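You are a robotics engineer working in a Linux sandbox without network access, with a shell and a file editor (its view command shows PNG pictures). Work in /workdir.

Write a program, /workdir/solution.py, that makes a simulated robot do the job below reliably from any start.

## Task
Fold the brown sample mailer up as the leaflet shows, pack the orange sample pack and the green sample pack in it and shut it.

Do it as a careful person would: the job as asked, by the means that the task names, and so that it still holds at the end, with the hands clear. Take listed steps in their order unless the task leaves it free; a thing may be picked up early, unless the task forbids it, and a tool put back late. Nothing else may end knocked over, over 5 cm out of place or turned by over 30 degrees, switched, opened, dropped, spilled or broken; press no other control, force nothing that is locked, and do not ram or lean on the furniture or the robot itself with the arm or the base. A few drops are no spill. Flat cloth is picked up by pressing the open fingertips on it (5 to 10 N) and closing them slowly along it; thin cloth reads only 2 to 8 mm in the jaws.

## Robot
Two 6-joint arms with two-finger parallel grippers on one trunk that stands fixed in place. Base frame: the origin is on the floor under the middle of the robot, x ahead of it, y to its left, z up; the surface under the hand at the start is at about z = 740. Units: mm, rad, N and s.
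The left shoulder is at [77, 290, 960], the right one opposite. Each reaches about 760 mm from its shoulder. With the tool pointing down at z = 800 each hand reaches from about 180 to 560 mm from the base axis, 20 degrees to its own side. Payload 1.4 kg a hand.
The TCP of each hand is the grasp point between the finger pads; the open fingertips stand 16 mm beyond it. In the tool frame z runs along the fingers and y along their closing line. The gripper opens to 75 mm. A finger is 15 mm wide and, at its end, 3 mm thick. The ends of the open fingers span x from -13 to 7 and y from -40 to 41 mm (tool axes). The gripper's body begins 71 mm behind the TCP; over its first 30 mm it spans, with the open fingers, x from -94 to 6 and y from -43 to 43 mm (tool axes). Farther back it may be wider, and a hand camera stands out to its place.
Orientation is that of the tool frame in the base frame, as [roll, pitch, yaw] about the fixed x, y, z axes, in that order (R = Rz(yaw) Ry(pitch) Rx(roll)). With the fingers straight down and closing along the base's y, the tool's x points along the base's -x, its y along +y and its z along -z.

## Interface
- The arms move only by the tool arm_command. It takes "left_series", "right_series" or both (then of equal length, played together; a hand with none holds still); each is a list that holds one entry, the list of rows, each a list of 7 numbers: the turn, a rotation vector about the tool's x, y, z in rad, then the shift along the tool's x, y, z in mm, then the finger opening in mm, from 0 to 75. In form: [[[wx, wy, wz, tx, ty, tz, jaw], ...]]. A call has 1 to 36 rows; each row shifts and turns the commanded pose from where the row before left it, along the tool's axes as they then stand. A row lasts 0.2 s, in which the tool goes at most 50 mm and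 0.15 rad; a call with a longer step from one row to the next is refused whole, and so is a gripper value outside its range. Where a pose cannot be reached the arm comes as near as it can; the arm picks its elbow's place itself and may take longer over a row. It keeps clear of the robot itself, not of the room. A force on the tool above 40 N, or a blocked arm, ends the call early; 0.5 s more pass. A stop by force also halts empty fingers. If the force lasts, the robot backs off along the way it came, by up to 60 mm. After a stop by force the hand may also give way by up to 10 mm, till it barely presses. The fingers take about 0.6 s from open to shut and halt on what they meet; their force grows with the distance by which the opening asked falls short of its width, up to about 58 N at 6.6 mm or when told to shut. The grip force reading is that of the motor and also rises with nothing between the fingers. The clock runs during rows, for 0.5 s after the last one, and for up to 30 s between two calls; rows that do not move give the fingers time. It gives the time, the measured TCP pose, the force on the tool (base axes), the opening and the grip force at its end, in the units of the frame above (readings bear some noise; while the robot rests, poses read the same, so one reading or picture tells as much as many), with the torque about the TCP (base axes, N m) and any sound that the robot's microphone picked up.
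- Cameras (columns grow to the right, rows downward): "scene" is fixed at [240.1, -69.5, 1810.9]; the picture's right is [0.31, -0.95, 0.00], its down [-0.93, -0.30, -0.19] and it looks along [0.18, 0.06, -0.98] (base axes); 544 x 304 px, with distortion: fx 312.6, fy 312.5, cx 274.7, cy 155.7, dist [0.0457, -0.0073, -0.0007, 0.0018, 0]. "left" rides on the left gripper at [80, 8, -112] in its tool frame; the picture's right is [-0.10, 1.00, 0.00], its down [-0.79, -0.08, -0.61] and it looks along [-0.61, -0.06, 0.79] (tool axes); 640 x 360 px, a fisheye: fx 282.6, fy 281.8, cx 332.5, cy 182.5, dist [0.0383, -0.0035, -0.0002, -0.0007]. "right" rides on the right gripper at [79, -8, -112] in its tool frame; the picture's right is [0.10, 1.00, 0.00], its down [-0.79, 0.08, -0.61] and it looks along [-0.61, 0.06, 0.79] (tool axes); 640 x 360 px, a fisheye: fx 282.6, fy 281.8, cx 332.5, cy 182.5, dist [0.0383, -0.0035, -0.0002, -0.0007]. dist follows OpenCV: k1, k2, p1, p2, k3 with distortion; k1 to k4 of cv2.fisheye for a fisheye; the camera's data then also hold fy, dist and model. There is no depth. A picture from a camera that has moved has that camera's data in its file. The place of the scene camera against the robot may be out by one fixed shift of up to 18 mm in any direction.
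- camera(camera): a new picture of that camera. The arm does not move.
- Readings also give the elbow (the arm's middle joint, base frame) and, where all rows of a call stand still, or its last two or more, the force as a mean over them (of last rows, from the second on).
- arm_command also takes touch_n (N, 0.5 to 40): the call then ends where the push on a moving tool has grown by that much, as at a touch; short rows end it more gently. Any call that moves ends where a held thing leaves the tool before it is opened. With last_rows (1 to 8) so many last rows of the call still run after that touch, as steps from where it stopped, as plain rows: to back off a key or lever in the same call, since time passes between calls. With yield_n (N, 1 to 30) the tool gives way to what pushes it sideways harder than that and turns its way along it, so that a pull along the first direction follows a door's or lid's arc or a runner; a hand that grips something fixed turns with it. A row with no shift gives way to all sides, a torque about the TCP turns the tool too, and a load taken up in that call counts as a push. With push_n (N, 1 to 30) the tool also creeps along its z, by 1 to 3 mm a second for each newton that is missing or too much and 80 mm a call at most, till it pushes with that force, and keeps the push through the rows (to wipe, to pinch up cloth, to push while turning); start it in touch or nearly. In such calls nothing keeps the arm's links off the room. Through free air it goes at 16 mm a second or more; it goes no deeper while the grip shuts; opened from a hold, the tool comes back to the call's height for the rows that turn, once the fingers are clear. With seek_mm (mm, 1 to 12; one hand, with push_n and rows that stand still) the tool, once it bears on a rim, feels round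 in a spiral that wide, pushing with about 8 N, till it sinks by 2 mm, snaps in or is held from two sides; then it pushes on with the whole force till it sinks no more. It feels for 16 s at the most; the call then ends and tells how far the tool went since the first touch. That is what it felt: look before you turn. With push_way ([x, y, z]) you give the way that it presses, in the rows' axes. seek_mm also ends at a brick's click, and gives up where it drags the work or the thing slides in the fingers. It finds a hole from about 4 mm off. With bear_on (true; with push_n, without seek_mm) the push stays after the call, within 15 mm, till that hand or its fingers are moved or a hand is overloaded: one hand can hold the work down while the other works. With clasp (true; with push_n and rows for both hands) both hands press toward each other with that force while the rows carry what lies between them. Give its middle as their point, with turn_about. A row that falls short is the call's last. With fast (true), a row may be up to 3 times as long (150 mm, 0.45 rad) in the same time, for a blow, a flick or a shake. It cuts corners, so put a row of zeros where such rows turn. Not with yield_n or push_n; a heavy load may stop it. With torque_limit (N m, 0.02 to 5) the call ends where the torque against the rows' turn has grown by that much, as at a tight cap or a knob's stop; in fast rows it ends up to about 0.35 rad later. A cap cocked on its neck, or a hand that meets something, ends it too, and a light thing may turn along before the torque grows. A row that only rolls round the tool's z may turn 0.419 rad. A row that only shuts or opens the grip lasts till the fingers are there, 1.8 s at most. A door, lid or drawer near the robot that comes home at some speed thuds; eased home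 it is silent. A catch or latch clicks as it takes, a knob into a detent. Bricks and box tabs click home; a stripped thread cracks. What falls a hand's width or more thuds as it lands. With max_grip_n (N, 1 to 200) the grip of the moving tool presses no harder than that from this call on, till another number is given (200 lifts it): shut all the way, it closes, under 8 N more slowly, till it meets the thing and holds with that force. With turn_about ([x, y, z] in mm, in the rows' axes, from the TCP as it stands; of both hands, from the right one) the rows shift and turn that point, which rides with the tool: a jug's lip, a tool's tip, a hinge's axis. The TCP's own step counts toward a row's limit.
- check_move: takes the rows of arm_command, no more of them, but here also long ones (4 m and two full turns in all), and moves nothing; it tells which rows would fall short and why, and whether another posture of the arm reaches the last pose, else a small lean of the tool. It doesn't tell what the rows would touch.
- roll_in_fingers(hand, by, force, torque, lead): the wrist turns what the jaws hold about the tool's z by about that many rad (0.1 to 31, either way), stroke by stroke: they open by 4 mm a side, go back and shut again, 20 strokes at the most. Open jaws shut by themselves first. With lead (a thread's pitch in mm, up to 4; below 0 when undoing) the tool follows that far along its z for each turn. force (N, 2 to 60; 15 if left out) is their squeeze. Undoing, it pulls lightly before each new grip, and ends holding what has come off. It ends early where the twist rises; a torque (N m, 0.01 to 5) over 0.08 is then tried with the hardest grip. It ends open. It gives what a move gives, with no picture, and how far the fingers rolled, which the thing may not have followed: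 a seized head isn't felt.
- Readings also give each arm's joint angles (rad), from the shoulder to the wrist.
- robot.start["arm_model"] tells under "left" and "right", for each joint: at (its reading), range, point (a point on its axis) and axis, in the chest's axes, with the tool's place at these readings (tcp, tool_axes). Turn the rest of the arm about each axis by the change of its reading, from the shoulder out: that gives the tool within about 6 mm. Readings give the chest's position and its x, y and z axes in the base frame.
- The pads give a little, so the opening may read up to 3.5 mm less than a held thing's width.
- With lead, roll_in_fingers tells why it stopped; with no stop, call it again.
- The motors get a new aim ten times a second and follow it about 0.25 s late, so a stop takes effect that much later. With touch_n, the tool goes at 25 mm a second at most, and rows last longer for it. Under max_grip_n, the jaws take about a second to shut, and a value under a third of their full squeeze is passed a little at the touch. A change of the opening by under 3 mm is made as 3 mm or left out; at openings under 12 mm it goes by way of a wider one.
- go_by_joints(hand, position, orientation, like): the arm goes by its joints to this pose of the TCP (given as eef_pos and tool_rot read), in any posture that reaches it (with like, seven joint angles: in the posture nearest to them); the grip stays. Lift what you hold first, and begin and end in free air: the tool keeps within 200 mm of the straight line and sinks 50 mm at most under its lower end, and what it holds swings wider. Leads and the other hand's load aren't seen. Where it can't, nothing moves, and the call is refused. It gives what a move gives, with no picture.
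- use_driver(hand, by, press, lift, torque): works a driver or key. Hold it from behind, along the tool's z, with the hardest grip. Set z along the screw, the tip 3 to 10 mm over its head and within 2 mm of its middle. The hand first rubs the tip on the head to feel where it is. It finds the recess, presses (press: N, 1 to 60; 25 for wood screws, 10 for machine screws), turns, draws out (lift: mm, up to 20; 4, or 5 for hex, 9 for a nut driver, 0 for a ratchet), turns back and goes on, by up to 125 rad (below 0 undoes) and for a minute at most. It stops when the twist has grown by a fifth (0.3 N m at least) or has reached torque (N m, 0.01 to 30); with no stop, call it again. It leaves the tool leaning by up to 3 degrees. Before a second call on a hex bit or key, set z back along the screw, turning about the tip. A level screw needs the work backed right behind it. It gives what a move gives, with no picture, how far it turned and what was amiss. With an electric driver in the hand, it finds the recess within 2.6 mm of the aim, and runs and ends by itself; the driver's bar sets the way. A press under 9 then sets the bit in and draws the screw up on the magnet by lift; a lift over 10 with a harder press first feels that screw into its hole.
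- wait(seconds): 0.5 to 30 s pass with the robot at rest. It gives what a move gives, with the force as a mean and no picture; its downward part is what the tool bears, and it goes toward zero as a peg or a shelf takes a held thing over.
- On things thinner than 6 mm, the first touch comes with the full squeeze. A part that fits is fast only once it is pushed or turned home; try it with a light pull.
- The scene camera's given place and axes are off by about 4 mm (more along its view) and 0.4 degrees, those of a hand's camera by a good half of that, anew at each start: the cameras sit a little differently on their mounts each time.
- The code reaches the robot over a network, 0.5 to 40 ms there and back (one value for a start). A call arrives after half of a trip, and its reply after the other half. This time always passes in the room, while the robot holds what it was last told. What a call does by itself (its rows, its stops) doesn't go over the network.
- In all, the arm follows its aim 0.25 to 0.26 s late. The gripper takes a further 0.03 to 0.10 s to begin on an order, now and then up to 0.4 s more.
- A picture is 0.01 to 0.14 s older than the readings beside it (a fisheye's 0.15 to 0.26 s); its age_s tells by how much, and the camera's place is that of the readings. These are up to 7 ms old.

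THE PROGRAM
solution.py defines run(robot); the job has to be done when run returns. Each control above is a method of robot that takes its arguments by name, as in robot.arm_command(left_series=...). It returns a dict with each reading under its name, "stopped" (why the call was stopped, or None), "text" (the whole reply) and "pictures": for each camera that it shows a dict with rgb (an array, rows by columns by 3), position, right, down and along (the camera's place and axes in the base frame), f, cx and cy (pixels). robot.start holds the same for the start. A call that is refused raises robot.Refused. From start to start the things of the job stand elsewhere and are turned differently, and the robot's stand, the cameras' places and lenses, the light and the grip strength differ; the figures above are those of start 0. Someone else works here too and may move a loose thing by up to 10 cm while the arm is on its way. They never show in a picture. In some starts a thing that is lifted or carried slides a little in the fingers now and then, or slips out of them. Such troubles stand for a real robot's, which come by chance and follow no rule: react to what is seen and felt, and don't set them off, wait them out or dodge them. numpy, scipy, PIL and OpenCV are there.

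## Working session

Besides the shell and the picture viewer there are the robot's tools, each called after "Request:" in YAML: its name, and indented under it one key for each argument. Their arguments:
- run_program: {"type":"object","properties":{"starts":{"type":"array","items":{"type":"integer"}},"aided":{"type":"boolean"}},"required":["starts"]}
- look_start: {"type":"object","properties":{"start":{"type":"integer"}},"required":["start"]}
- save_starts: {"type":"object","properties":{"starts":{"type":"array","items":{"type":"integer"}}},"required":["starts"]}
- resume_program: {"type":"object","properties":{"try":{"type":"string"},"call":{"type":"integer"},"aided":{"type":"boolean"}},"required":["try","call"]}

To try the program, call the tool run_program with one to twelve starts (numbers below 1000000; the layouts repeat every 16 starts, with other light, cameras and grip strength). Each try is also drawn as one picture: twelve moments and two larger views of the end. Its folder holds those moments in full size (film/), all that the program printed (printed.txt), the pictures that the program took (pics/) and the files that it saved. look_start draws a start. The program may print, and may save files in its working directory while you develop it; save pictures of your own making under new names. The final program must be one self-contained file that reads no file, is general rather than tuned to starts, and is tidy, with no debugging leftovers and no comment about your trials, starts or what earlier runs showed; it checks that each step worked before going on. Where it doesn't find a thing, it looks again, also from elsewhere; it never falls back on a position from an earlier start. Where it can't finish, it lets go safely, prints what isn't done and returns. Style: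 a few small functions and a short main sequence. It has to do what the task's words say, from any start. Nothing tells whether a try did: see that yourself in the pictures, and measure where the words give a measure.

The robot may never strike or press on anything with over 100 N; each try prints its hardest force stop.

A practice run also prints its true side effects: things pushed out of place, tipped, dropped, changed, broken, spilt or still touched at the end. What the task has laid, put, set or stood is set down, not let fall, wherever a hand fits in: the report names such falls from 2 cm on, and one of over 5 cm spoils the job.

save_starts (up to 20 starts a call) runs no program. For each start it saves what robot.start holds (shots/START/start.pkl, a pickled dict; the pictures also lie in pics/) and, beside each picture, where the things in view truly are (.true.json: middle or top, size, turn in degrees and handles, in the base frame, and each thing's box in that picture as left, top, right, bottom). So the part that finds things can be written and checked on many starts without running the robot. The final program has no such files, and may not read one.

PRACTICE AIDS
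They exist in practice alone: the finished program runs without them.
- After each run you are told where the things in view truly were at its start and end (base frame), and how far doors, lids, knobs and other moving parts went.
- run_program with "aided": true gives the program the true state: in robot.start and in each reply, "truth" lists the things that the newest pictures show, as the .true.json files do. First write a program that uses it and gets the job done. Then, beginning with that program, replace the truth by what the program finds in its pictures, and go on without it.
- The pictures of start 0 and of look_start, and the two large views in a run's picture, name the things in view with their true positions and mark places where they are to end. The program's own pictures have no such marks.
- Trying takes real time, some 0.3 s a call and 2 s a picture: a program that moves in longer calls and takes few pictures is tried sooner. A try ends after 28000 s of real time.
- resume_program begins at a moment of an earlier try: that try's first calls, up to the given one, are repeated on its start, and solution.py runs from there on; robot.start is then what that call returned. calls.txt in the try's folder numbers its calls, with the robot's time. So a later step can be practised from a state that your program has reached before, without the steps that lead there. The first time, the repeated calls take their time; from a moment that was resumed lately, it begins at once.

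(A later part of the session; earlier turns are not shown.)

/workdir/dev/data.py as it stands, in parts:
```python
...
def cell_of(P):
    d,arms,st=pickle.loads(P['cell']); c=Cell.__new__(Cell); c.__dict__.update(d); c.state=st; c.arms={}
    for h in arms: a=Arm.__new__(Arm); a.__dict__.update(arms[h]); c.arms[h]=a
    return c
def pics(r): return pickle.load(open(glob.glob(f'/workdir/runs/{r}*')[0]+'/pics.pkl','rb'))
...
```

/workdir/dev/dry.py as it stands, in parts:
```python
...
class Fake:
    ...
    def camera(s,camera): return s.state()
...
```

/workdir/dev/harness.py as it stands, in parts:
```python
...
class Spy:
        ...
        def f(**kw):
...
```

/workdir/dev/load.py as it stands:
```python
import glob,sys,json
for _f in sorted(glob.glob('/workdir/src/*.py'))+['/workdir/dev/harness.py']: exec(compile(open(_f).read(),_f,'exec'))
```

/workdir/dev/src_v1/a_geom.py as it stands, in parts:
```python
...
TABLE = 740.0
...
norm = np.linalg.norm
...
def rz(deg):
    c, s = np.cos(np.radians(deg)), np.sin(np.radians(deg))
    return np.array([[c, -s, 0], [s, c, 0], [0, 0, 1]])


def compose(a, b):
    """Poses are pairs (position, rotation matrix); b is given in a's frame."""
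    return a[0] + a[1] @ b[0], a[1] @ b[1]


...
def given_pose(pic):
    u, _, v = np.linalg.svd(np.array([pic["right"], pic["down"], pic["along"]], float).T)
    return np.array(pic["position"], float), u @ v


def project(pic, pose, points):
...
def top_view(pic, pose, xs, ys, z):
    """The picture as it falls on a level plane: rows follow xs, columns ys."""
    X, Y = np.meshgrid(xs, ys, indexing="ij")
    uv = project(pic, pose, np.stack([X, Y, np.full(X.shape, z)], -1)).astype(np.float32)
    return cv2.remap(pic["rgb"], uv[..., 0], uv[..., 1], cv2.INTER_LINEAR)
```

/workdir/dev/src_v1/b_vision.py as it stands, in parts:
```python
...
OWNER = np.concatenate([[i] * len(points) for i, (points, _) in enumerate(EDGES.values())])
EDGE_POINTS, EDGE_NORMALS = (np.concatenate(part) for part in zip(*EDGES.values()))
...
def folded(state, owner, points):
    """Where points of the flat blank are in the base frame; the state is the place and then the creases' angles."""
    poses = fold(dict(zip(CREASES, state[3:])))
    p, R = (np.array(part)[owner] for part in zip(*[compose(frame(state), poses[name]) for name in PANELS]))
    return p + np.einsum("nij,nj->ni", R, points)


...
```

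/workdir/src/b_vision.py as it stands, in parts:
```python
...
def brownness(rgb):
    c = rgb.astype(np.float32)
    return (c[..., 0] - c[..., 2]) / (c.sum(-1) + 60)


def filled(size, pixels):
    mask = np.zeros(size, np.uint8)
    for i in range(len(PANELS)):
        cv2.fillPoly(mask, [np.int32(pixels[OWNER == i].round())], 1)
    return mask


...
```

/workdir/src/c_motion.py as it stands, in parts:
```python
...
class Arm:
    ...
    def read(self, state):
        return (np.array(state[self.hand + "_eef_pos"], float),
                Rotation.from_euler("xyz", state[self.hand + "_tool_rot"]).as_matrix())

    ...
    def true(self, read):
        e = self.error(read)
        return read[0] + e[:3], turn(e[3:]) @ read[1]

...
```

Request:
resume_program:
  try: "106_start10"
  call: 389
  aided: true

```text
start 10: the program ran to its end; ended at 968 s after 280 calls; force stops 0; side effects: none; picture: runs/107_start10/film.png
truly, at the start (base frame, mm): brown sample mailer middle [390.0, 101.0, 741.0], turned -78.0 degrees; orange sample pack middle [412.0, 478.0, 749.0], turned 130.0 degrees; brown sample mailer inside top [394.0, 102.0, 743.0], turned -78.0 degrees; green sample pack middle [466.0, -183.0, 749.0], turned 16.0 degrees; brown sample mailer right front ear middle [327.0, -39.0, 741.0], turned to -0.0 degrees (shut 90.0, open 0.0); brown sample mailer left outer wall middle [362.0, 228.0, 741.0], turned to 0.0 degrees (shut 90.0, open 0.0); brown sample mailer left wall top middle [355.0, 262.0, 741.0], turned to 0.0 degrees (shut 90.0, open 0.0); brown sample mailer left front ear middle [275.0, 200.0, 741.0], turned to -0.0 degrees (shut 90.0, open 0.0); brown sample mailer left inner wall middle [347.0, 295.0, 741.0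], turned to 0.0 degrees (shut 90.0, open 0.0); brown sample mailer front wall middle [300.0, 81.0, 741.0], turned to 0.0 degrees (shut 90.0, open 0.0); brown sample mailer right outer wall middle [419.0, -26.0, 741.0], turned to 0.0 degrees (shut 90.0, open 0.0); brown sample mailer right wall top middle [426.0, -60.0, 741.0], turned to 0.0 degrees (shut 90.0, open 0.0); brown sample mailer left back ear middle [454.0, 240.0, 741.0], turned to 0.0 degrees (shut 90.0, open 0.0); brown sample mailer right inner wall middle [433.0, -94.0, 741.0], turned to 0.0 degrees (shut 90.0, open 0.0); brown sample mailer back wall middle [481.0, 121.0, 741.0], turned to -0.0 degrees (shut 90.0, open 0.0); brown sample mailer right back ear middle [506.0, 1.0, 741.0], turned to 0.0 degrees (shut 90.0, open 0.0)
truly, at the end (base frame, mm): brown sample mailer middle [392.0, 12.0, 741.0], turned -92.0 degrees; brown sample mailer left wall top middle [394.0, 107.0, 805.0], turned to 87.0 degrees (shut 90.0, open 0.0); brown sample mailer right wall top middle [389.0, -83.0, 805.0], turned to 88.1 degrees (shut 90.0, open 0.0); brown sample mailer left outer wall middle [395.0, 111.0, 773.0], turned to 89.6 degrees (shut 90.0, open 0.0); brown sample mailer left lid wing middle [394.0, 99.0, 779.0], turned to 90.4 degrees (shut 90.0, open 0.0); brown sample mailer left inner wall middle [394.0, 104.0, 774.0], turned to 92.3 degrees (shut 90.0, open 0.0); brown sample mailer right outer wall middle [389.0, -86.0, 773.0], turned to 89.6 degrees (shut 90.0, open 0.0); brown sample mailer right lid wing middle [390.0, -75.0, 779.0], turned to 90.2 degrees (shut 90.0, open 0.0); brown sample mailer right inner wall middle [389.0, -79.0, 774.0], turned to 91.3 degrees (shut 90.0, open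 0.0); brown sample mailer lid middle [392.0, 12.0, 802.0], turned to 91.0 degrees (shut 90.0, open 0.0); brown sample mailer back wall middle [453.0, 11.0, 773.0], turned to 91.2 degrees (shut 90.0, open 0.0); brown sample mailer tuck flap middle [333.0, 14.0, 772.0], turned to 88.6 degrees (shut 90.0, open 0.0); brown sample mailer front wall middle [330.0, 14.0, 773.0], turned to 89.2 degrees (shut 90.0, open 0.0)
truly, parts that move: brown sample mailer right front ear turns from 90 (shut) to 0 (open) degrees: -0 at the start, -0 to 91.7 on the way, 89.5 at the end; brown sample mailer left outer wall turns from 90 (shut) to 0 (open) degrees: 0 at the start, 0 to 90.5 on the way, 89.6 at the end; brown sample mailer left wall top turns from 90 (shut) to 0 (open) degrees: 0 at the start, -0.6 to 89.9 on the way, 87 at the end; brown sample mailer left front ear turns from 90 (shut) to 0 (open) degrees: -0 at the start, -0 to 94.4 on the way, 89.5 at the end; brown sample mailer left inner wall turns from 90 (shut) to 0 (open) degrees: 0 at the start, 0 to 124 on the way, 92.3 at the end; brown sample mailer front wall turns from 90 (shut) to 0 (open) degrees: 0 at the start, 0 to 89.5 on the way, 89.2 at the end; brown sample mailer right outer wall turns from 90 (shut) to 0 (open) degrees: 0 at the start, 0 to 90.4 on the way, 89.6 at the end; brown sample mailer right wall top turns from 90 (shut) to 0 (open) degrees: 0 at the start, -1 to 90 on the way, 88.1 at the end
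3.   6.  -2.] moved [3. 5. 0.] s510 err[0.5 1.  0. ] F=89 B=92 lid=85(91) T=91 LFe=80 LBe=80 Lw=87 Rw=88 Ro=99(90) Rt=-9(88) Ri=85(91)
669 after home: |box [0.5 1. 0. ] z0 t0| lid=91 Lw=90 Rw=90 T=88
```

```bash
cd /workdir && python3 dev/p.py 107 latchL home
```

```text
# 107_start10
13 22 28 394 pressed 10: L[26 89 13] e[2 -2 1] f[-6 1 28] g19/1 Lo=89 Lt=76 Li=93 F=87 B=86 LFe=90 RFe=91 LBe=89 RBe=91
396 j14/200 [895, 727, 1002]: L[25 91 13] e[1 -3 1] f[-7 2 22] g15/12 Lt=72 Li=100
398 j0/7 [894, 728, 1002]: L[24 92 12] e[0 -4 1] f[-1 -2 21] g15/6
400 j14/200 [898, 720, 1010]: L[25 91 13] e[1 -3 1] f[-5 3 24] g15/6
402 j0/12 [895, 716, 1024]: L[24 92 12] e[0 -4 1] f[-1 -2 20] g14/9
404 j14/200 [905, 736, 971]: L[23 88 11] e[-1 -6 0] f[-3 6 27] g17/26 Li=97
406 j0/20 [899, 736, 980]: L[22 90 11] e[-2 -6 0] f[2 1 20] g16/16
408 j14/200 [904, 722, 995]: L[23 89 11] e[-1 -5 0] f[-5 6 26] g16/15
410 j0/7 [899, 731, 987]: L[22 90 11] e[-2 -6 0] f[2 1 21] g16/6
412 j14/200 [904, 717, 1005]: L[24 89 12] e[0 -5 0] f[-6 5 23] g16/15 Li=100
414 j0/40 [900, 717, 1084]: L[24 92 12] e[0 -4 0] f[-2 2 25] g9/36 Li=108
[call 415 heard: click, click]
416 j10/200 [903, 820, 984]: L[24 92 12] e[0 -4 0] f[0 0 18] g10/4 Lt=82 Li=98 B=87
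419 holds: L[28 93 14] e[4 -3 4] f[-3 2 14] g9/27 Lt=89 Li=90
424 LOOK [381 -4 0] moved [0 2 0] s277 F=88 B=87 lid=-41 LBe=84(90) RBe=85(92) Ri=16
433 under: R[-6 -223 5] e[-2 0 -1] f[2 -2 -4] |[1 -2 0]| Ri=17 F=88
435 up: R[14 -106 106] e[-2 0 -8] f[-2 -1 3] |[1 -2 0]| Ro=74 Rt=7 Ri=30
438 260: R[24 -92 28] e[4 3 4] f[3 2 -2] g14/3 |[0 -2 -1]| Ro=90 Rt=48 Ri=124
21 28 443 pressed 7: R[27 -91 16] e[3 1 4] f[-8 -4 28] g19/3 |[0 -2 0]| Rt=74 Ri=94 B=88
445 j14/200 [900, 729, 989]: R[26 -92 16] e[2 2 4] f[-2 -1 28] g16/16 |[0 -2 0]| Ri=98 B=87
447 j0/7 [893, 743, 976]: R[26 -91 17] e[2 5 4] f[0 0 21] g16/7 |[1 -2 0]|
449 j14/200 [902, 719, 1004]: R[26 -91 16] e[2 3 4] f[-4 -3 24] g15/13 |[1 -2 0]| Rt=71
451 j0/12 [896, 721, 1010]: R[26 -92 16] e[2 4 4] f[-1 -1 21] g15/10 |[1 -2 0]| Ri=101 B=88
453 j14/200 [904, 707, 1024]: R[27 -92 16] e[3 2 4] f[-8 -2 24] g15/6 |[1 -2 0]|
455 j0/20 [899, 699, 1055]: R[27 -93 17] e[3 3 5] f[-3 0 23] g13/16 |[1 -2 0]| Ri=105
457 j14/200 [904, 691, 1063]: R[27 -94 16] e[3 0 4] f[-7 -4 26] g14/4 |[1 -2 0]|
459 j0/7 [904, 689, 1070]: R[27 -93 17] e[3 3 4] f[-7 -3 23] g13/5 |[1 -2 0]| Rt=68
461 j14/200 [904, 690, 1069]: R[26 -93 16] e[2 1 3] f[-7 -5 27] g14/3 |[1 -2 0]|
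463 j0/40 [899, 723, 1079]: R[26 -96 16] e[2 0 4] f[-1 0 24] g9/37 |[1 -2 0]| Rt=72 B=87
[call 464 heard: click, click]
465 j10/200 [900, 823, 978]: R[28 -95 16] e[4 1 4] f[-3 0 17] g10/0 |[1 -2 0]| Rt=82 Ri=97 B=88
468 holds: R[30 -95 16] e[6 1 7] f[-7 0 22] g9/32 |[1 -2 0]| Rt=90 Ri=90 B=89
474 released: R[20 -215 224] e[-1 0 0] f[-3 2 -2] g74/0 |[1 -3 0]| lid=-41
479 released: L[18 225 223] e[1 1 -2] f[-5 -1 -2] g74/0 |[-4 2 1]|
SCAN right rim 86 -7
483 LOOK [377 -1 0] moved [-4 3 0] s582 LFe=83 LBe=82(90) Rt=-8(88)
492 around: L[-5 442 6] e[-2 -2 -2] f[2 2 -2] g74/0
495 lifted: L[-1 443 93] e[3 -1 0] f[0 0 -3] g44/10
498 over: L[13 3 79] e[-7 3 -4] f[4 -3 -2] g44/10
501 down: L[24 1 14] e[-3 1 -2] f[-4 2 5] g44/10
505 placed: L[14 -1 98] e[1 -1 -1] f[1 0 -4] g50/0
(array([36, 8]), np.float64(-90))
512 LOOK [377 -2 0] s509 Rt=-8(88)
521 around: R[24 -374 6] e[-4 1 -2] f[3 -1 -2] g74/0
524 lifted: R[30 -375 93] e[2 0 0] f[0 0 -2] g44/12
527 over: R[-20 1 82] e[0 1 -2] f[-4 -2 0] g44/12
530 down: R[-30 2 14] e[-3 2 -2] f[-1 -1 2] g44/11
534 placed: R[-12 4 95] e[1 4 -3] f[0 0 -3] g50/0 |[2 0 -1]|
(array([-4, -6]), np.float64(89))
542 LOOK [379 -2 -1] moved [2 0 -1] s555 LFe=82(90) LBe=82(90) Rt=-8(88)
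547 clamped: L[-18 92 35] e[0 -3 0] f[0 0 10] g9/24
549 carried: L[-17 94 36] e[1 -1 1] f[-1 -1 4] g9/24
552 LOOK [387 7 -3] moved [-1 2 -1] s390 err[0 -2 0] LBe=82(90) Rt=-8(88)
557 has tuck: R[144 -60 188] e[-1 2 1] f[-3 -1 0] g3/14 |[0 -2 0]| T=39
560 bent: R[107 -60 156] e[-2 2 -2] f[-1 -1 4] g3/12 |[0 -2 0]| lid=-44 T=121
562 raised: R[-10 -61 188] e[-1 1 1] f[0 0 3] g3/12 |[0 -2 0]| lid=15 T=59
564 open: R[-11 -61 188] e[-2 1 1] f[1 0 -3] g55/0 |[0 -2 0]| lid=1
566 out: R[17 -168 200] e[0 2 3] f[2 0 -3] g55/0 |[0 -2 0]|
568 carried: L[-16 89 37] e[1 -4 2] f[2 1 -3] g9/24 |[1 -2 0]|
572 released: L[-15 219 94] e[-1 -1 0] f[2 -2 0] g36/0 |[1 -2 0]|
577 LOOK [376 -2 -1] moved [0 -2 0] s635 B=90 T=60 LFe=81(90) LBe=81(90) Rt=-9(88)
582 has wings: L[49 119 125] e[-3 -2 -1] f[4 1 0] g3/10 R[49 -120 125] e[-3 2 -1] f[4 -1 1] g2/14 |[-2 -1 0]| Lw=13 Rw=13
587 bent: |[2 -1 -1]| Lw=117 Rw=19
592 off: |[-1 2 0]| Lw=66
594 pinch: L[55 53 125] e[2 1 -4] f[3 2 0] g17/1 |[3 -2 0]| Lw=157
596 : |[3 -2 0]|
600 bent: |[5 0 0]| Rw=116
605 off: |[4 -9 1]| Lw=151 Rw=66
607 pinch: R[53 -52 126] e[1 0 -4] f[-5 -3 1] g19/1 |[2 1 -1]| Lw=157 Rw=154
609 : |[2 1 -1]|
612 dwelt: |[2 1 -1]|
615 off: |[5 2 -1]| lid=-2 Lw=90 Rw=90
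618 later: |[5 2 -1]|
623 LOOK [379 2 -2] moved [3 3 -1] s673 B=89(91) Lw=88 Rw=91 Rt=-9(88)
626 ready:
630 on: |[2 0 0]| lid=1 T=83
632 100: R[28 -2 174] e[-1 3 0] f[-6 -2 0] g43/0 |[3 2 0]| lid=11
634 110: R[2 -4 162] e[-8 1 -1] f[4 1 1] g46/0 |[2 2 0]| lid=24 T=78
636 120: R[-13 -4 150] e[-7 1 0] f[3 1 2] g49/1 |[2 2 0]| lid=33
638 130: R[-24 -3 136] e[-5 2 -1] f[5 1 2] g51/2 |[2 1 0]| lid=42 T=85
642 block: |[-4 2 0]| lid=38 T=94
644 140: R[-35 -4 112] e[-14 1 -5] f[-1 2 2] g37/1 |[-6 2 1]| lid=55 T=115
646 150: R[-36 -3 97] e[-9 2 -4] f[-3 -1 4] g40/4 |[-5 3 0]| lid=62 T=119
648 157: R[-36 -2 94] e[-6 3 0] f[-6 -2 6] g36/3 |[-5 3 0]| lid=65 T=124
650 165: R[-36 1 88] e[-1 6 4] f[-5 -3 4] g37/4 |[-3 5 0]| lid=69
652 172: R[-34 4 86] e[4 9 8] f[-8 -5 11] g38/11 |[0 8 0]| lid=72
654 178: R[-28 6 82] e[12 11 12] f[-7 -6 15] g41/18 |[1 9 -1] z9 t8| lid=83 T=113
659 off: R[-44 3 83] e[-2 3 0] f[-3 -3 1] |[5 7 0]| T=94
661 5: R[-48 -2 64] e[-6 -2 -5] f[-2 0 7] |[4 6 0]| lid=91 T=88
663 10: R[-48 -3 63] e[-6 -3 -6] f[-2 -2 13] |[4 6 0]|
668 LOOK [383 6 -2] moved [3 5 0] s510 B=92 lid=85(91) T=91 Rw=88 Ro=99(90) Rt=-9(88) Ri=85(91)
```

```bash
cd /workdir && cat dev/packs.py; ls shots/3 shots/3/pics; cat > dev/packs2.py <<'E'
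exec(open('/workdir/dev/data.py').read())
rows=[]
for r in sys.argv[1:]:
  row=[]
  for h,name in (('left','orange'),('right','green')):
    got=[]
    for P in pics(r):
        t=[t for t in P['truth'] or [] if t['name']==name+' sample pack']
        if P['cam']!=h or not t or abs(t[0]['centre'][1])<150: continue
        cam=given_pose(P['pic']); p=np.array(t[0]['centre']); d=p-cam[0]; got.append((np.hypot(*d[:2])/-d[2],P,cam,p))
    got.sort(key=lambda g:g[0])
    for _,P,cam,p in (got[0],got[min(3,len(got)-1)]):
        row.append(top_view(P['pic'],cam,np.arange(p[0]+100,p[0]-100,-1.),np.arange(p[1]+100,p[1]-100,-1.),759)[...,::-1])
  rows.append(np.hstack(row))
cv2.imwrite('/workdir/v/a.png',np.vstack(rows))
E
python3 dev/packs2.py 100_start0 100_start6 100_start10
```

```text
exec(open('/workdir/dev/load.py').read()); exec(open('/workdir/dev/harness.py').read())
import sys,glob
for r in sys.argv[1:]:
    last={}
    for P in pickle.load(open(glob.glob(f'runs/{r}*')[0]+'/pics.pkl','rb')):
        T=P['truth'] or []
        if not any(t['name']=='brown sample mailer' for t in T): continue
        pl=true_place(T)
        for t in T:
            if 'pack' in t['name']:
                x=np.r_[(rz(-pl[2])@(np.array(t['centre'])-[*pl[:2],740])),(t['yaw']-pl[2]+90)%180-90]
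                if norm(x-last.get(t['name'],0))>2: print(r,P['n'],t['name'][:5],x); last[t['name']]=x
shots/3:
pics
start.pkl

shots/3/pics:
000_left.json
000_left.png
000_left.true.json
000_right.json
000_right.png
000_right.true.json
000_scene.json
000_scene.png
000_scene.true.json
```

View /workdir/v/a.png

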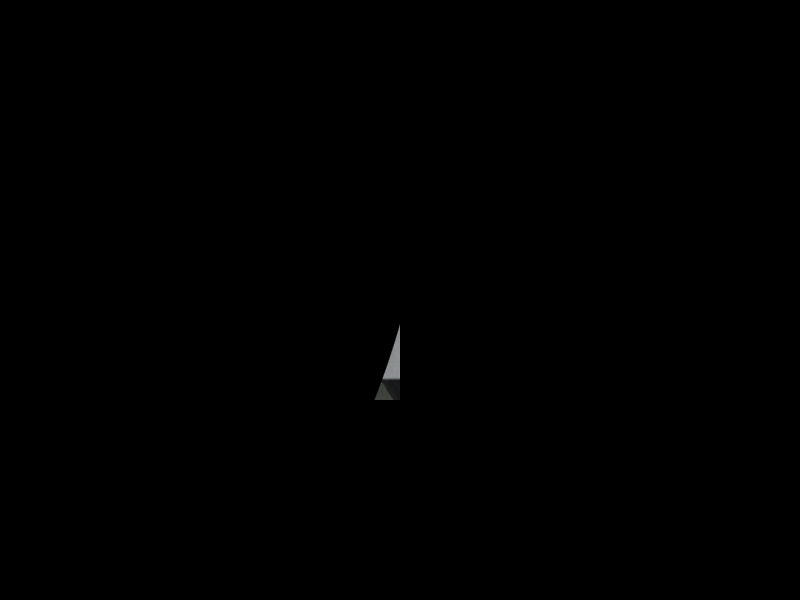

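```bash
cd /workdir && cat > dev/packs2.py <<'E'
exec(open('/workdir/dev/data.py').read())
tiles=[]
for name in ('orange','green'):
  for k in range(16):
    pic=pickle.load(open(f'/workdir/shots/{k}/start.pkl','rb'))['pictures']['scene']; T=json.load(open(f'/workdir/shots/{k}/pics/000_scene.true.json')); T=T if isinstance(T,list) else T['things']
    t=[t for t in T if t['name']==name+' sample pack']
    if t: p=t[0]['centre']; tiles.append(top_view(pic,given_pose(pic),np.arange(p[0]+80,p[0]-80,-1.5),np.arange(p[1]+80,p[1]-80,-1.5),759)[...,::-1])
tiles=(tiles+[tiles[0]*0]*24)[:24]; A=np.vstack([np.hstack(tiles[i:i+12]) for i in (0,12)])[:,:1280]
B=np.hstack([P['pic']['rgb'][...,::-1] for P in pics('107') if P['n'] in (492,534)])
cv2.imwrite('/workdir/v/a.png',np.vstack([A,B]))
E
python3 dev/packs2.py
```

```text
(no output)
```

View /workdir/v/a.png

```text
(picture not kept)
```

```bash
cd /workdir && cat >> src/b_vision.py <<'E'


# ---------------------------------------------------------------- seeing the packs

PACK_TOP = TABLE + 19


def find_pack(pic, camera, colour):
    """Place (x, y, yaw) of the pack with this colour on its sides and on a band of its label, or None."""
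    def evidence(xs, ys):
        r, g, b = np.moveaxis(top_view(pic, camera, xs, ys, PACK_TOP).astype(np.float32), 2, 0)
        tint = np.minimum((r - g) / 0.32, (r - b) / 0.5) / (r + 15) if colour == "orange" else \
            np.minimum((g - r) / 0.22, (g - b) / 0.13) / (g + 15)
        return tint > 1, r + g + b

    xs, ys = np.arange(170, 700, 3.0), np.arange(-660, 680, 3.0)
    amount = cv2.boxFilter(np.float32(evidence(xs, ys)[0]), -1, (31, 31), normalize=False)
    i, j = np.unravel_index(cv2.GaussianBlur(amount, (0, 0), 5).argmax(), amount.shape)
    if amount[i, j] < 30:
        return None
    near, grid = np.array([xs[i], ys[j]]), np.arange(-130, 131.0)
    tinted, light = evidence(near[0] + grid, near[1] + grid)
    ink = np.float32(~tinted & (cv2.morphologyEx(light, cv2.MORPH_BLACKHAT, np.ones((7, 7))) > 0.12 * light + 10))
    tinted = np.float32(np.where(tinted, 1, -0.7 * (light > 200)))
    best = (300, None)
    for yaw in range(0, 360, 2):
        top, label = (np.array([[-50, -22.5], [50, -22.5], [50, y], [-50, y]]) @ rz(-yaw)[:2, :2] for y in (22.5, 10.5))
        foot = top + (camera[0][:2] - near - top) * 19 / (camera[0][2] - TABLE)
        whole, white = (np.float32(cv2.fillConvexPoly(np.zeros((161, 161), np.uint8), cv2.convexHull(
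            np.int32(16 * (corners[:, ::-1] + 80))), 1, shift=4)) for corners in (np.r_[top, foot], label))
        for plain in (0, 1):
            score = cv2.matchTemplate(tinted, whole if plain else whole - white, cv2.TM_CCORR)
            score += 0 if plain else 0.4 * cv2.matchTemplate(ink, white, cv2.TM_CCORR)
            if score.max() > best[0]:
                best = score.max(), np.r_[near + np.unravel_index(score.argmax(), score.shape) - 50, yaw]
    print("pack", best[1], int(best[0]))  # DEV
    return best[1]
E
cat > dev/pk.py <<'E'
exec(open('/workdir/dev/data.py').read())
import time,io,contextlib
for r in sys.argv[2:]:
  for P in pics(r):
    for col in ('orange','green'):
        t=[t for t in P['truth'] or [] if t['name']==col+' sample pack']; c=cell_of(P); a=c.arms.get(P['cam'])
        if not t or t[0]['centre'][2]>756 or not eval(sys.argv[1],dict(n=P['n'],cam=P['cam'])): continue
        cam=compose(a.true(a.read(c.state)),a.mount) if a else c.scene; t0=time.time()
        with contextlib.redirect_stdout(io.StringIO()) as o: f=find_pack(P['pic'],cam,col)
        g=np.zeros(3)+getattr(c,'gauge',0)
        print(r,P['n'],P['cam'],col,None if f is None else (f[:2]+g[:2]-t[0]['centre'][:2],round((f[2]-t[0]['yaw']+90)%180-90)),o.getvalue().split()[-1:],round(time.time()-t0,1))
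E
python3 dev/pk.py 'n in (483,492,505,506,512,521,534,535,542)' 107;  python3 dev/pk.py '40<n<71' 100_start6
```

```text
107 483 scene orange None ['300'] 0.9
107 483 scene green None [] 0.0
107 492 left orange (array([ 0.6, -0.8]), 0) ['1506'] 0.9
107 505 left orange (array([ 29.6, -20.8]), 2) ['2711'] 0.9
107 505 left green (array([-7.4, 21.2]), 0) ['3362'] 0.9
107 512 scene orange (array([52.6, 18.2]), 2) ['328'] 0.9
107 512 scene green None [] 0.0
107 521 right orange None [] 0.0
107 521 right green (array([-2.4, -0.8]), 0) ['1578'] 0.9
107 534 right orange (array([-55.4, 161.2]), -89) ['6076'] 0.9
107 534 right green (array([-5.4, 12.2]), 1) ['1189'] 0.9
107 542 scene orange None [] 0.0
107 542 scene green None [] 0.0
100_start6 41 right orange None [] 0.0
100_start6 41 right green (array([8., 8.]), 0) ['1839'] 0.9
100_start6 43 scene orange None [] 0.0
100_start6 43 scene green None [] 0.0
100_start6 44 scene orange None [] 0.0
100_start6 44 scene green None [] 0.0
100_start6 50 left orange (array([7. , 3.5]), -1) ['1629'] 0.9
100_start6 50 left green None [] 0.0
100_start6 56 left orange None ['300'] 0.9
100_start6 56 left green None [] 0.0
100_start6 58 scene orange None ['300'] 0.9
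100_start6 58 scene green None [] 0.0
100_start6 64 right orange (array([  13. , -106.5]), -5) ['4401'] 0.9
100_start6 64 right green (array([-2. , -2.5]), -1) ['1522'] 0.9
100_start6 70 right orange None [] 0.0
100_start6 70 right green None ['300'] 0.9
```

```bash
cd /workdir && cat > dev/pk2.py <<'E'
exec(open('/workdir/dev/data.py').read())
im=np.full((400,1280,3),255,np.uint8); tiles=[]
for k,(r,ns) in enumerate((('107',(492,505,534)),('100_start6',(50,56,64)),('100_start0',(52,58,68)),('095',None))):
  for P in pics(r):
    if P['cam']=='scene' or (ns and P['n'] not in ns): continue
    c=cv2.GaussianBlur(P['pic']['rgb'],(0,0),1).reshape(-1,3).astype(int)
    H=np.histogram2d(c[:,0]-c[:,1],c[:,0],bins=(200,256),range=((-60,140),(0,256)))[0][::-1]
    v=np.repeat(255-np.clip(np.log1p(H)*70,0,255),2,0); im[:,k*320:k*320+256]=np.minimum(im[:,k*320:k*320+256],v[...,None])
    if r=='100_start6' and P['n']<60: tiles.append(P['pic']['rgb'][...,::-1])
for y in (0,50,100): im[2*(140-y)]=(255,150,150)
cv2.imwrite('/workdir/v/a.png',np.vstack([im,np.hstack(tiles)]))
E
python3 dev/pk2.py
```

```text
(no output)
```

View /workdir/v/a.png

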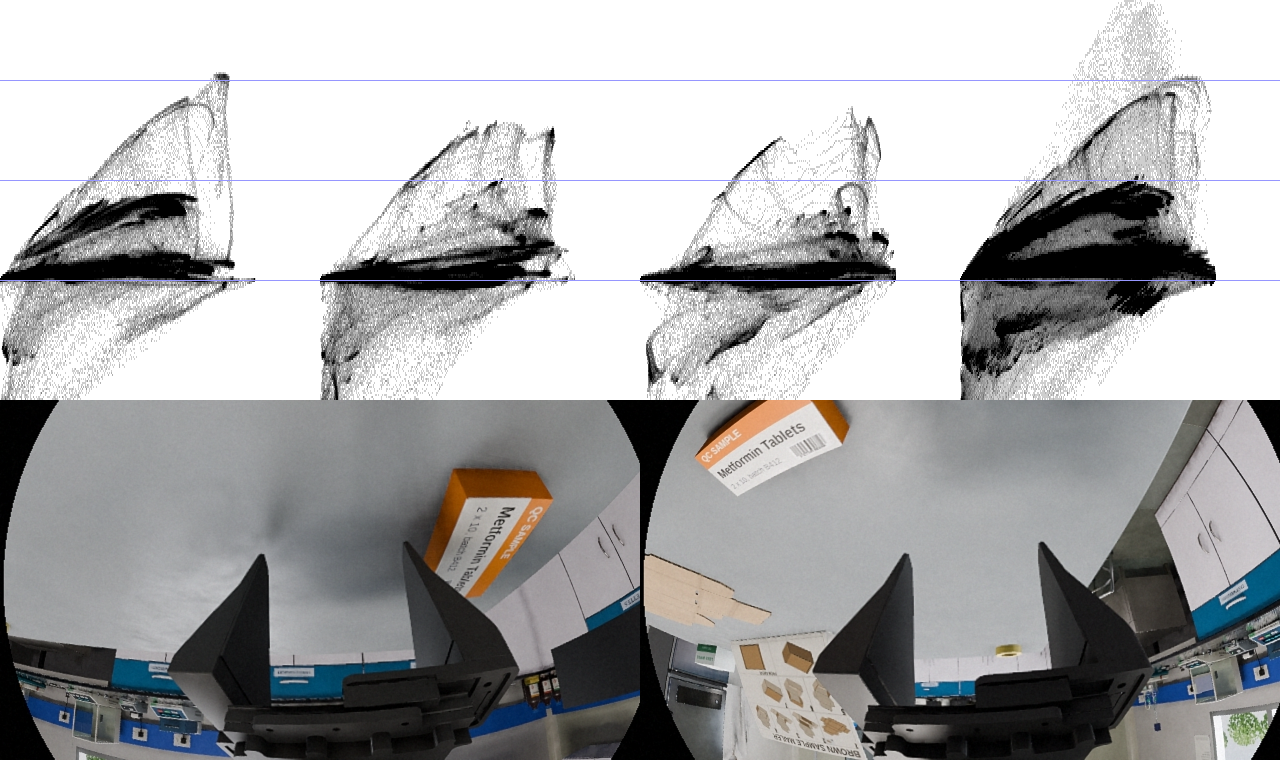

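```bash
cd /workdir && python3 - <<'E'
s=open('src/b_vision.py').read()
a=s.index("    def evidence(xs, ys):"); b=s.index("    xs, ys = np.arange(170, 700, 3.0)")
s=s[:a]+'''    cast = np.median(pic["rgb"][(abs(brownness(pic["rgb"])) < 0.05) & (pic["rgb"].min(2) > 80)], 0)

    def evidence(xs, ys):
        r, g, b = np.moveaxis(np.float32(top_view(pic, camera, xs, ys, PACK_TOP) * cast[1] / cast), 2, 0)
        if colour == "orange":
            return (r - g > np.interp(r, [40, 130, 180, 240], [28, 54, 54, 40])) & (g > b), r + g + b
        return np.minimum(g - r, 1.6 * (g - b)) > np.interp(g, [30, 120, 240], [16, 28, 22]), r + g + b

'''+s[b:]
open('src/b_vision.py','w').write(s)
E
sed -i 's/        print(r,P/        if f is not None or o.getvalue(): print(r,P/' dev/pk.py; python3 dev/pk.py 'n in (483,492,505,506,512,521,534,535,542)' 107;  python3 dev/pk.py '40<n<75' 100_start6 100_start0 100_start10
```

```text
107 483 scene orange None ['300'] 0.9
107 492 left orange (array([ 1.6, -0.8]), 0) ['1080'] 0.9
107 505 left orange (array([28.6,  1.2]), 0) ['1261'] 0.9
107 505 left green (array([-6.4, 21.2]), 0) ['4778'] 0.9
107 521 right green (array([-1.4, -0.8]), 0) ['1635'] 0.9
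107 534 right orange (array([34.6, 12.2]), -1) ['1099'] 0.9
107 534 right green (array([-5.4, 12.2]), 1) ['1373'] 0.9
100_start6 41 right green (array([9., 8.]), 0) ['2259'] 0.9
100_start6 43 scene orange (array([9., 4.]), 0) ['1232'] 0.9
100_start6 43 scene green None ['300'] 0.9
100_start6 44 scene orange (array([10. , -1.5]), 0) ['1210'] 0.9
100_start6 44 scene green None ['300'] 0.9
100_start6 50 left orange (array([7. , 3.5]), -1) ['1802'] 0.9
100_start6 56 left orange (array([2. , 0.5]), -3) ['1356'] 0.9
100_start6 58 scene orange (array([9. , 1.5]), -1) ['1131'] 0.9
100_start6 58 scene green None ['300'] 0.9
100_start6 64 right orange (array([ 11. , -98.5]), -5) ['3171'] 0.9
100_start6 64 right green (array([-2. , -0.5]), -1) ['1703'] 0.9
100_start6 70 right green (array([-5. ,  1.5]), -3) ['593'] 0.9
100_start0 41 right green (array([-5., -7.]), -1) ['1904'] 0.9
100_start0 43 scene orange (array([-4.,  7.]), 0) ['538'] 0.9
100_start0 43 scene green (array([-35., -17.]), -1) ['497'] 1.0
100_start0 44 scene orange (array([ 0.2, -6.9]), 0) ['538'] 1.0
100_start0 44 scene green (array([-26.8, -24.9]), -1) ['491'] 1.0
100_start0 52 left orange None ['300'] 1.0
100_start0 58 left orange (array([-4.8, -0.9]), 0) ['1178'] 1.0
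100_start0 60 scene orange None ['300'] 1.0
100_start0 60 scene green (array([-11.8, -29.9]), 1) ['520'] 1.0
100_start0 68 right green (array([1.2, 3.1]), -1) ['1659'] 1.0
100_start0 74 right green (array([2.2, 5.1]), -1) ['1570'] 1.0
100_start10 41 right green (array([4., 0.]), -2) ['1607'] 1.0
100_start10 43 scene orange (array([6., 4.]), -2) ['1450'] 1.0
100_start10 43 scene green (array([ 4., -1.]), 0) ['1413'] 1.0
100_start10 44 scene orange (array([ 0.9, -2.2]), -2) ['1369'] 1.0
100_start10 44 scene green (array([ 1.9, -0.2]), 0) ['1377'] 1.0
100_start10 52 left orange (array([ 2.9, -1.2]), 0) ['1609'] 0.9
100_start10 58 left orange (array([-0.1, -3.2]), 0) ['1219'] 0.9
100_start10 58 left green (array([  1.9, -10.2]), 4) ['3750'] 0.9
100_start10 60 scene orange None ['300'] 0.9
100_start10 60 scene green (array([ 1.9, -0.2]), 0) ['1382'] 0.9
100_start10 68 right green (array([-2.1, -1.2]), 0) ['1634'] 0.9
100_start10 74 right green (array([ 3.9, -4.2]), -2) ['622'] 0.9
```

```bash
cd /workdir && cat > dev/pk3.py <<'E'
exec(open('/workdir/dev/data.py').read())
src=open('/workdir/src/b_vision.py').read(); src=src[src.index('def find_pack'):].replace("    best = (300, None)","    OUT.append(np.vstack([top_view(pic,camera,near[0]+grid,near[1]+grid,PACK_TOP)[...,::-1],np.uint8(np.dstack([ink*255,(tinted==0)*80,(tinted>0)*255]))])); return\n    best=0"); OUT=[]; exec(src)
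for a in sys.argv[1:]:
    r,n,col=a.split(','); P=[P for P in pics(r) if P['n']==int(n)][0]; c=cell_of(P); a=c.arms.get(P['cam'])
    find_pack(P['pic'],compose(a.true(a.read(c.state)),a.mount) if a else c.scene,col)
cv2.imwrite('/workdir/v/a.png',np.hstack(OUT))
E
python3 dev/pk3.py 100_start0,52,orange 107,505,orange 107,534,orange 107,534,green 100_start0,60,green
```

```text
(no output)
```

View /workdir/v/a.png

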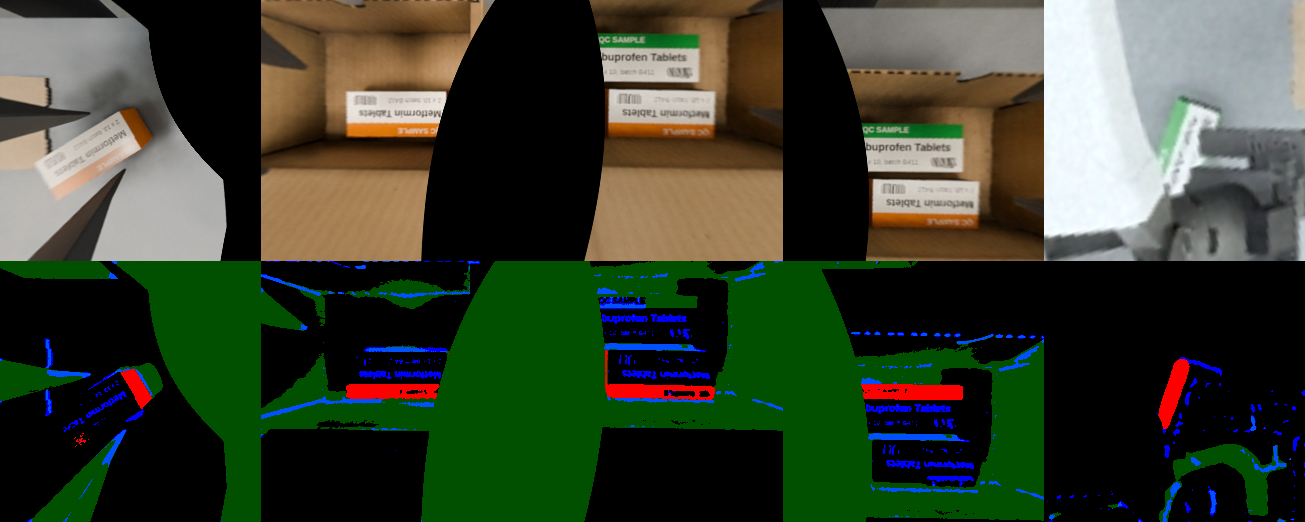

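```bash
cd /workdir && python3 - <<'E'
s=open('src/b_vision.py').read()
s=s[:s.index("def find_pack")]+'''def match_pack(pic, camera, near, half, res, yaws):
    """The best score and place (x, y, yaw) of a pack, label up or down, within half (x, y) of a point."""
    n = int(90 / res)
    xs, ys = (c + res * np.arange(-n - h // res, n + h // res + 1) for c, h in zip(near, half))
    tint, pale = cv2.split(top_view(pic, camera, xs, ys, PACK_TOP))
    best = (0, None)
    for yaw in yaws:
        top, label = (np.array([[-50, -22.5], [50, -22.5], [50, y], [-50, y]]) @ rz(-yaw)[:2, :2] for y in (22.5, 10.5))
        foot = top + (camera[0][:2] - near - top) * 19 / (camera[0][2] - TABLE)
        whole, white = (np.float32(cv2.fillConvexPoly(np.zeros((2 * n + 1,) * 2, np.uint8), cv2.convexHull(
            np.int32(16 * (corners[:, ::-1] / res + n))), 1, shift=4)) for corners in (np.r_[top, foot], label))
        area = cv2.dilate(whole, cv2.getStructuringElement(cv2.MORPH_ELLIPSE, (int(16 / res) | 1,) * 2))
        for white in (white, 0 * white):
            a, b = (part - within * part.sum() / within.sum() for part, within in
                    ((whole - white, area), (0.4 * white, area - whole + white)))
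            score = (cv2.matchTemplate(tint, a, cv2.TM_CCORR) + cv2.matchTemplate(pale, b, cv2.TM_CCORR)) * res / norm([a, b])
            i, j = np.unravel_index(score.argmax(), score.shape)
            if score[i, j] > best[0]:
                best = score[i, j], np.array([xs[i + n], ys[j + n], yaw])
    return best


def find_pack(pic, camera, colour, mailer):
    """Place (x, y, yaw) of the pack with this colour on its sides and on a band of its label, or None."""
    rgb = pic["rgb"]
    table = np.median(rgb[(abs(brownness(rgb)) < 0.05) & (rgb.min(2) > 80)], 0)
    r, g, b = cv2.split(np.float32(rgb * table[1] / table))
    card = cv2.dilate(filled(r.shape, project(pic, camera, folded(mailer, OWNER, EDGE_POINTS))), np.ones((7, 7)))
    tint = np.clip(r - g - 42 * card if colour == "orange" else np.minimum(g - r, 1.6 * (g - b)), 8, 50) - 8
    pale = np.clip(2 * cv2.morphologyEx(b, cv2.MORPH_CLOSE, np.ones((7, 7))) - b - table[1], -25, 50)
    pale *= cv2.dilate(cv2.blur(tint, (5, 5)), np.ones((121, 121))) > 15
    pic, under = dict(pic, rgb=np.dstack([tint, np.float32(pale)])), np.array([420, camera[0][1]])
    score, place = match_pack(pic, camera, under, (230, 420), 3, range(0, 360, 8))
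    print("coarse", place, int(score), end=" ")  # DEV
    if score > 300:
        score, place = match_pack(pic, camera, place[:2], (50, 50), 1, place[2] + np.r_[-14:15:2, 166:195:2])
    print("pack", place, int(score))  # DEV
    return place if score > 500 else None
'''
open('src/b_vision.py','w').write(s)
E
sed -i 's/cam,col)/cam,col,c.shape())/; s/o.getvalue().split()\[-1:\]/re.findall(r" (\\d+)\\s",o.getvalue())/; s/ or not eval/ or P["cam"]=={"orange":"right","green":"left"}[col] and abs(t[0]["centre"][1])>100 or not eval/' dev/pk.py;  python3 dev/pk.py 'n in (483,492,505,506,512,521,534,535,542)' 107;  python3 dev/pk.py '40<n<75 and n!=43' 100_start6 100_start0 100_start10
```

```text
107 483 scene orange None ['212', '212'] 0.1
107 483 scene green None ['98', '98'] 0.1
107 492 left orange (array([ 4.6, -1.4]), 0) ['1097', '1305'] 0.4
107 505 left orange (array([-5.4,  0.5]), 0) ['1417', '1656'] 0.3
107 512 scene orange None ['213', '213'] 0.1
107 512 scene green None ['99', '99'] 0.1
107 521 right orange None ['359', '470'] 0.3
107 521 right green (array([ 0.6, -0. ]), -2) ['1145', '1319'] 0.3
107 534 right orange (array([-2.4, 12.4]), 1) ['1071', '1283'] 0.3
107 534 right green (array([-4.4, 13.4]), 1) ['1787', '1812'] 0.3
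107 542 scene orange None ['211', '211'] 0.1
107 542 scene green None ['94', '94'] 0.1
100_start6 41 right green (array([10. ,  6.9]), 2) ['1584', '1946'] 0.3
100_start6 44 scene orange None ['376', '432'] 0.3
100_start6 44 scene green (array([-116. , -210.9]), -90) ['488', '520'] 0.3
100_start6 50 left orange (array([6. , 5.5]), -1) ['1238', '1664'] 0.3
100_start6 56 left orange (array([ 3. , -0.5]), -3) ['1261', '1842'] 0.3
100_start6 58 scene orange (array([ -80. , -283.9]), -7) ['470', '571'] 0.3
100_start6 58 scene green (array([-116. , -211.9]), -90) ['496', '528'] 0.3
100_start6 64 right green (array([-1. ,  0.5]), -1) ['1433', '1852'] 0.3
100_start6 70 right green (array([-3.,  2.]), -3) ['1292', '1485'] 0.3
100_start0 41 right green (array([-4. , -8.1]), -3) ['1349', '1793'] 0.3
100_start0 44 scene orange (array([-1.8, -2. ]), 0) ['1368', '1428'] 0.3
100_start0 44 scene green (array([-5.8,  5. ]), -1) ['1006', '1005'] 0.3
100_start0 52 left orange (array([-0.8, -1.5]), -2) ['623', '1485'] 0.3
100_start0 58 left orange (array([-1.8, -1.7]), 0) ['1421', '1652'] 0.3
100_start0 60 scene orange None ['336', '367'] 0.3
100_start0 60 scene green (array([-8.8,  6. ]), -1) ['990', '978'] 0.3
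100_start0 68 right green (array([3.2, 2.6]), -1) ['1468', '1595'] 0.3
100_start0 74 right green (array([4.2, 5.4]), 1) ['1590', '1753'] 0.3
100_start10 41 right green (array([5. , 0.4]), 0) ['1733', '1796'] 0.3
100_start10 44 scene orange None ['238', '238'] 0.1
100_start10 44 scene green (array([-0.1,  0.5]), 0) ['1394', '1566'] 0.3
100_start10 52 left orange (array([0.9, 1.3]), 0) ['1180', '1841'] 0.3
100_start10 58 left orange (array([ 1.9, -3.2]), -2) ['1602', '1929'] 0.3
100_start10 60 scene orange None ['240', '240'] 0.1
100_start10 60 scene green (array([-0.1,  0.5]), 0) ['1403', '1569'] 0.3
100_start10 68 right green (array([-0.1, -0.5]), 0) ['1408', '1541'] 0.3
100_start10 74 right green (array([ 6.9, -3.5]), -2) ['1195', '1392'] 0.3
```

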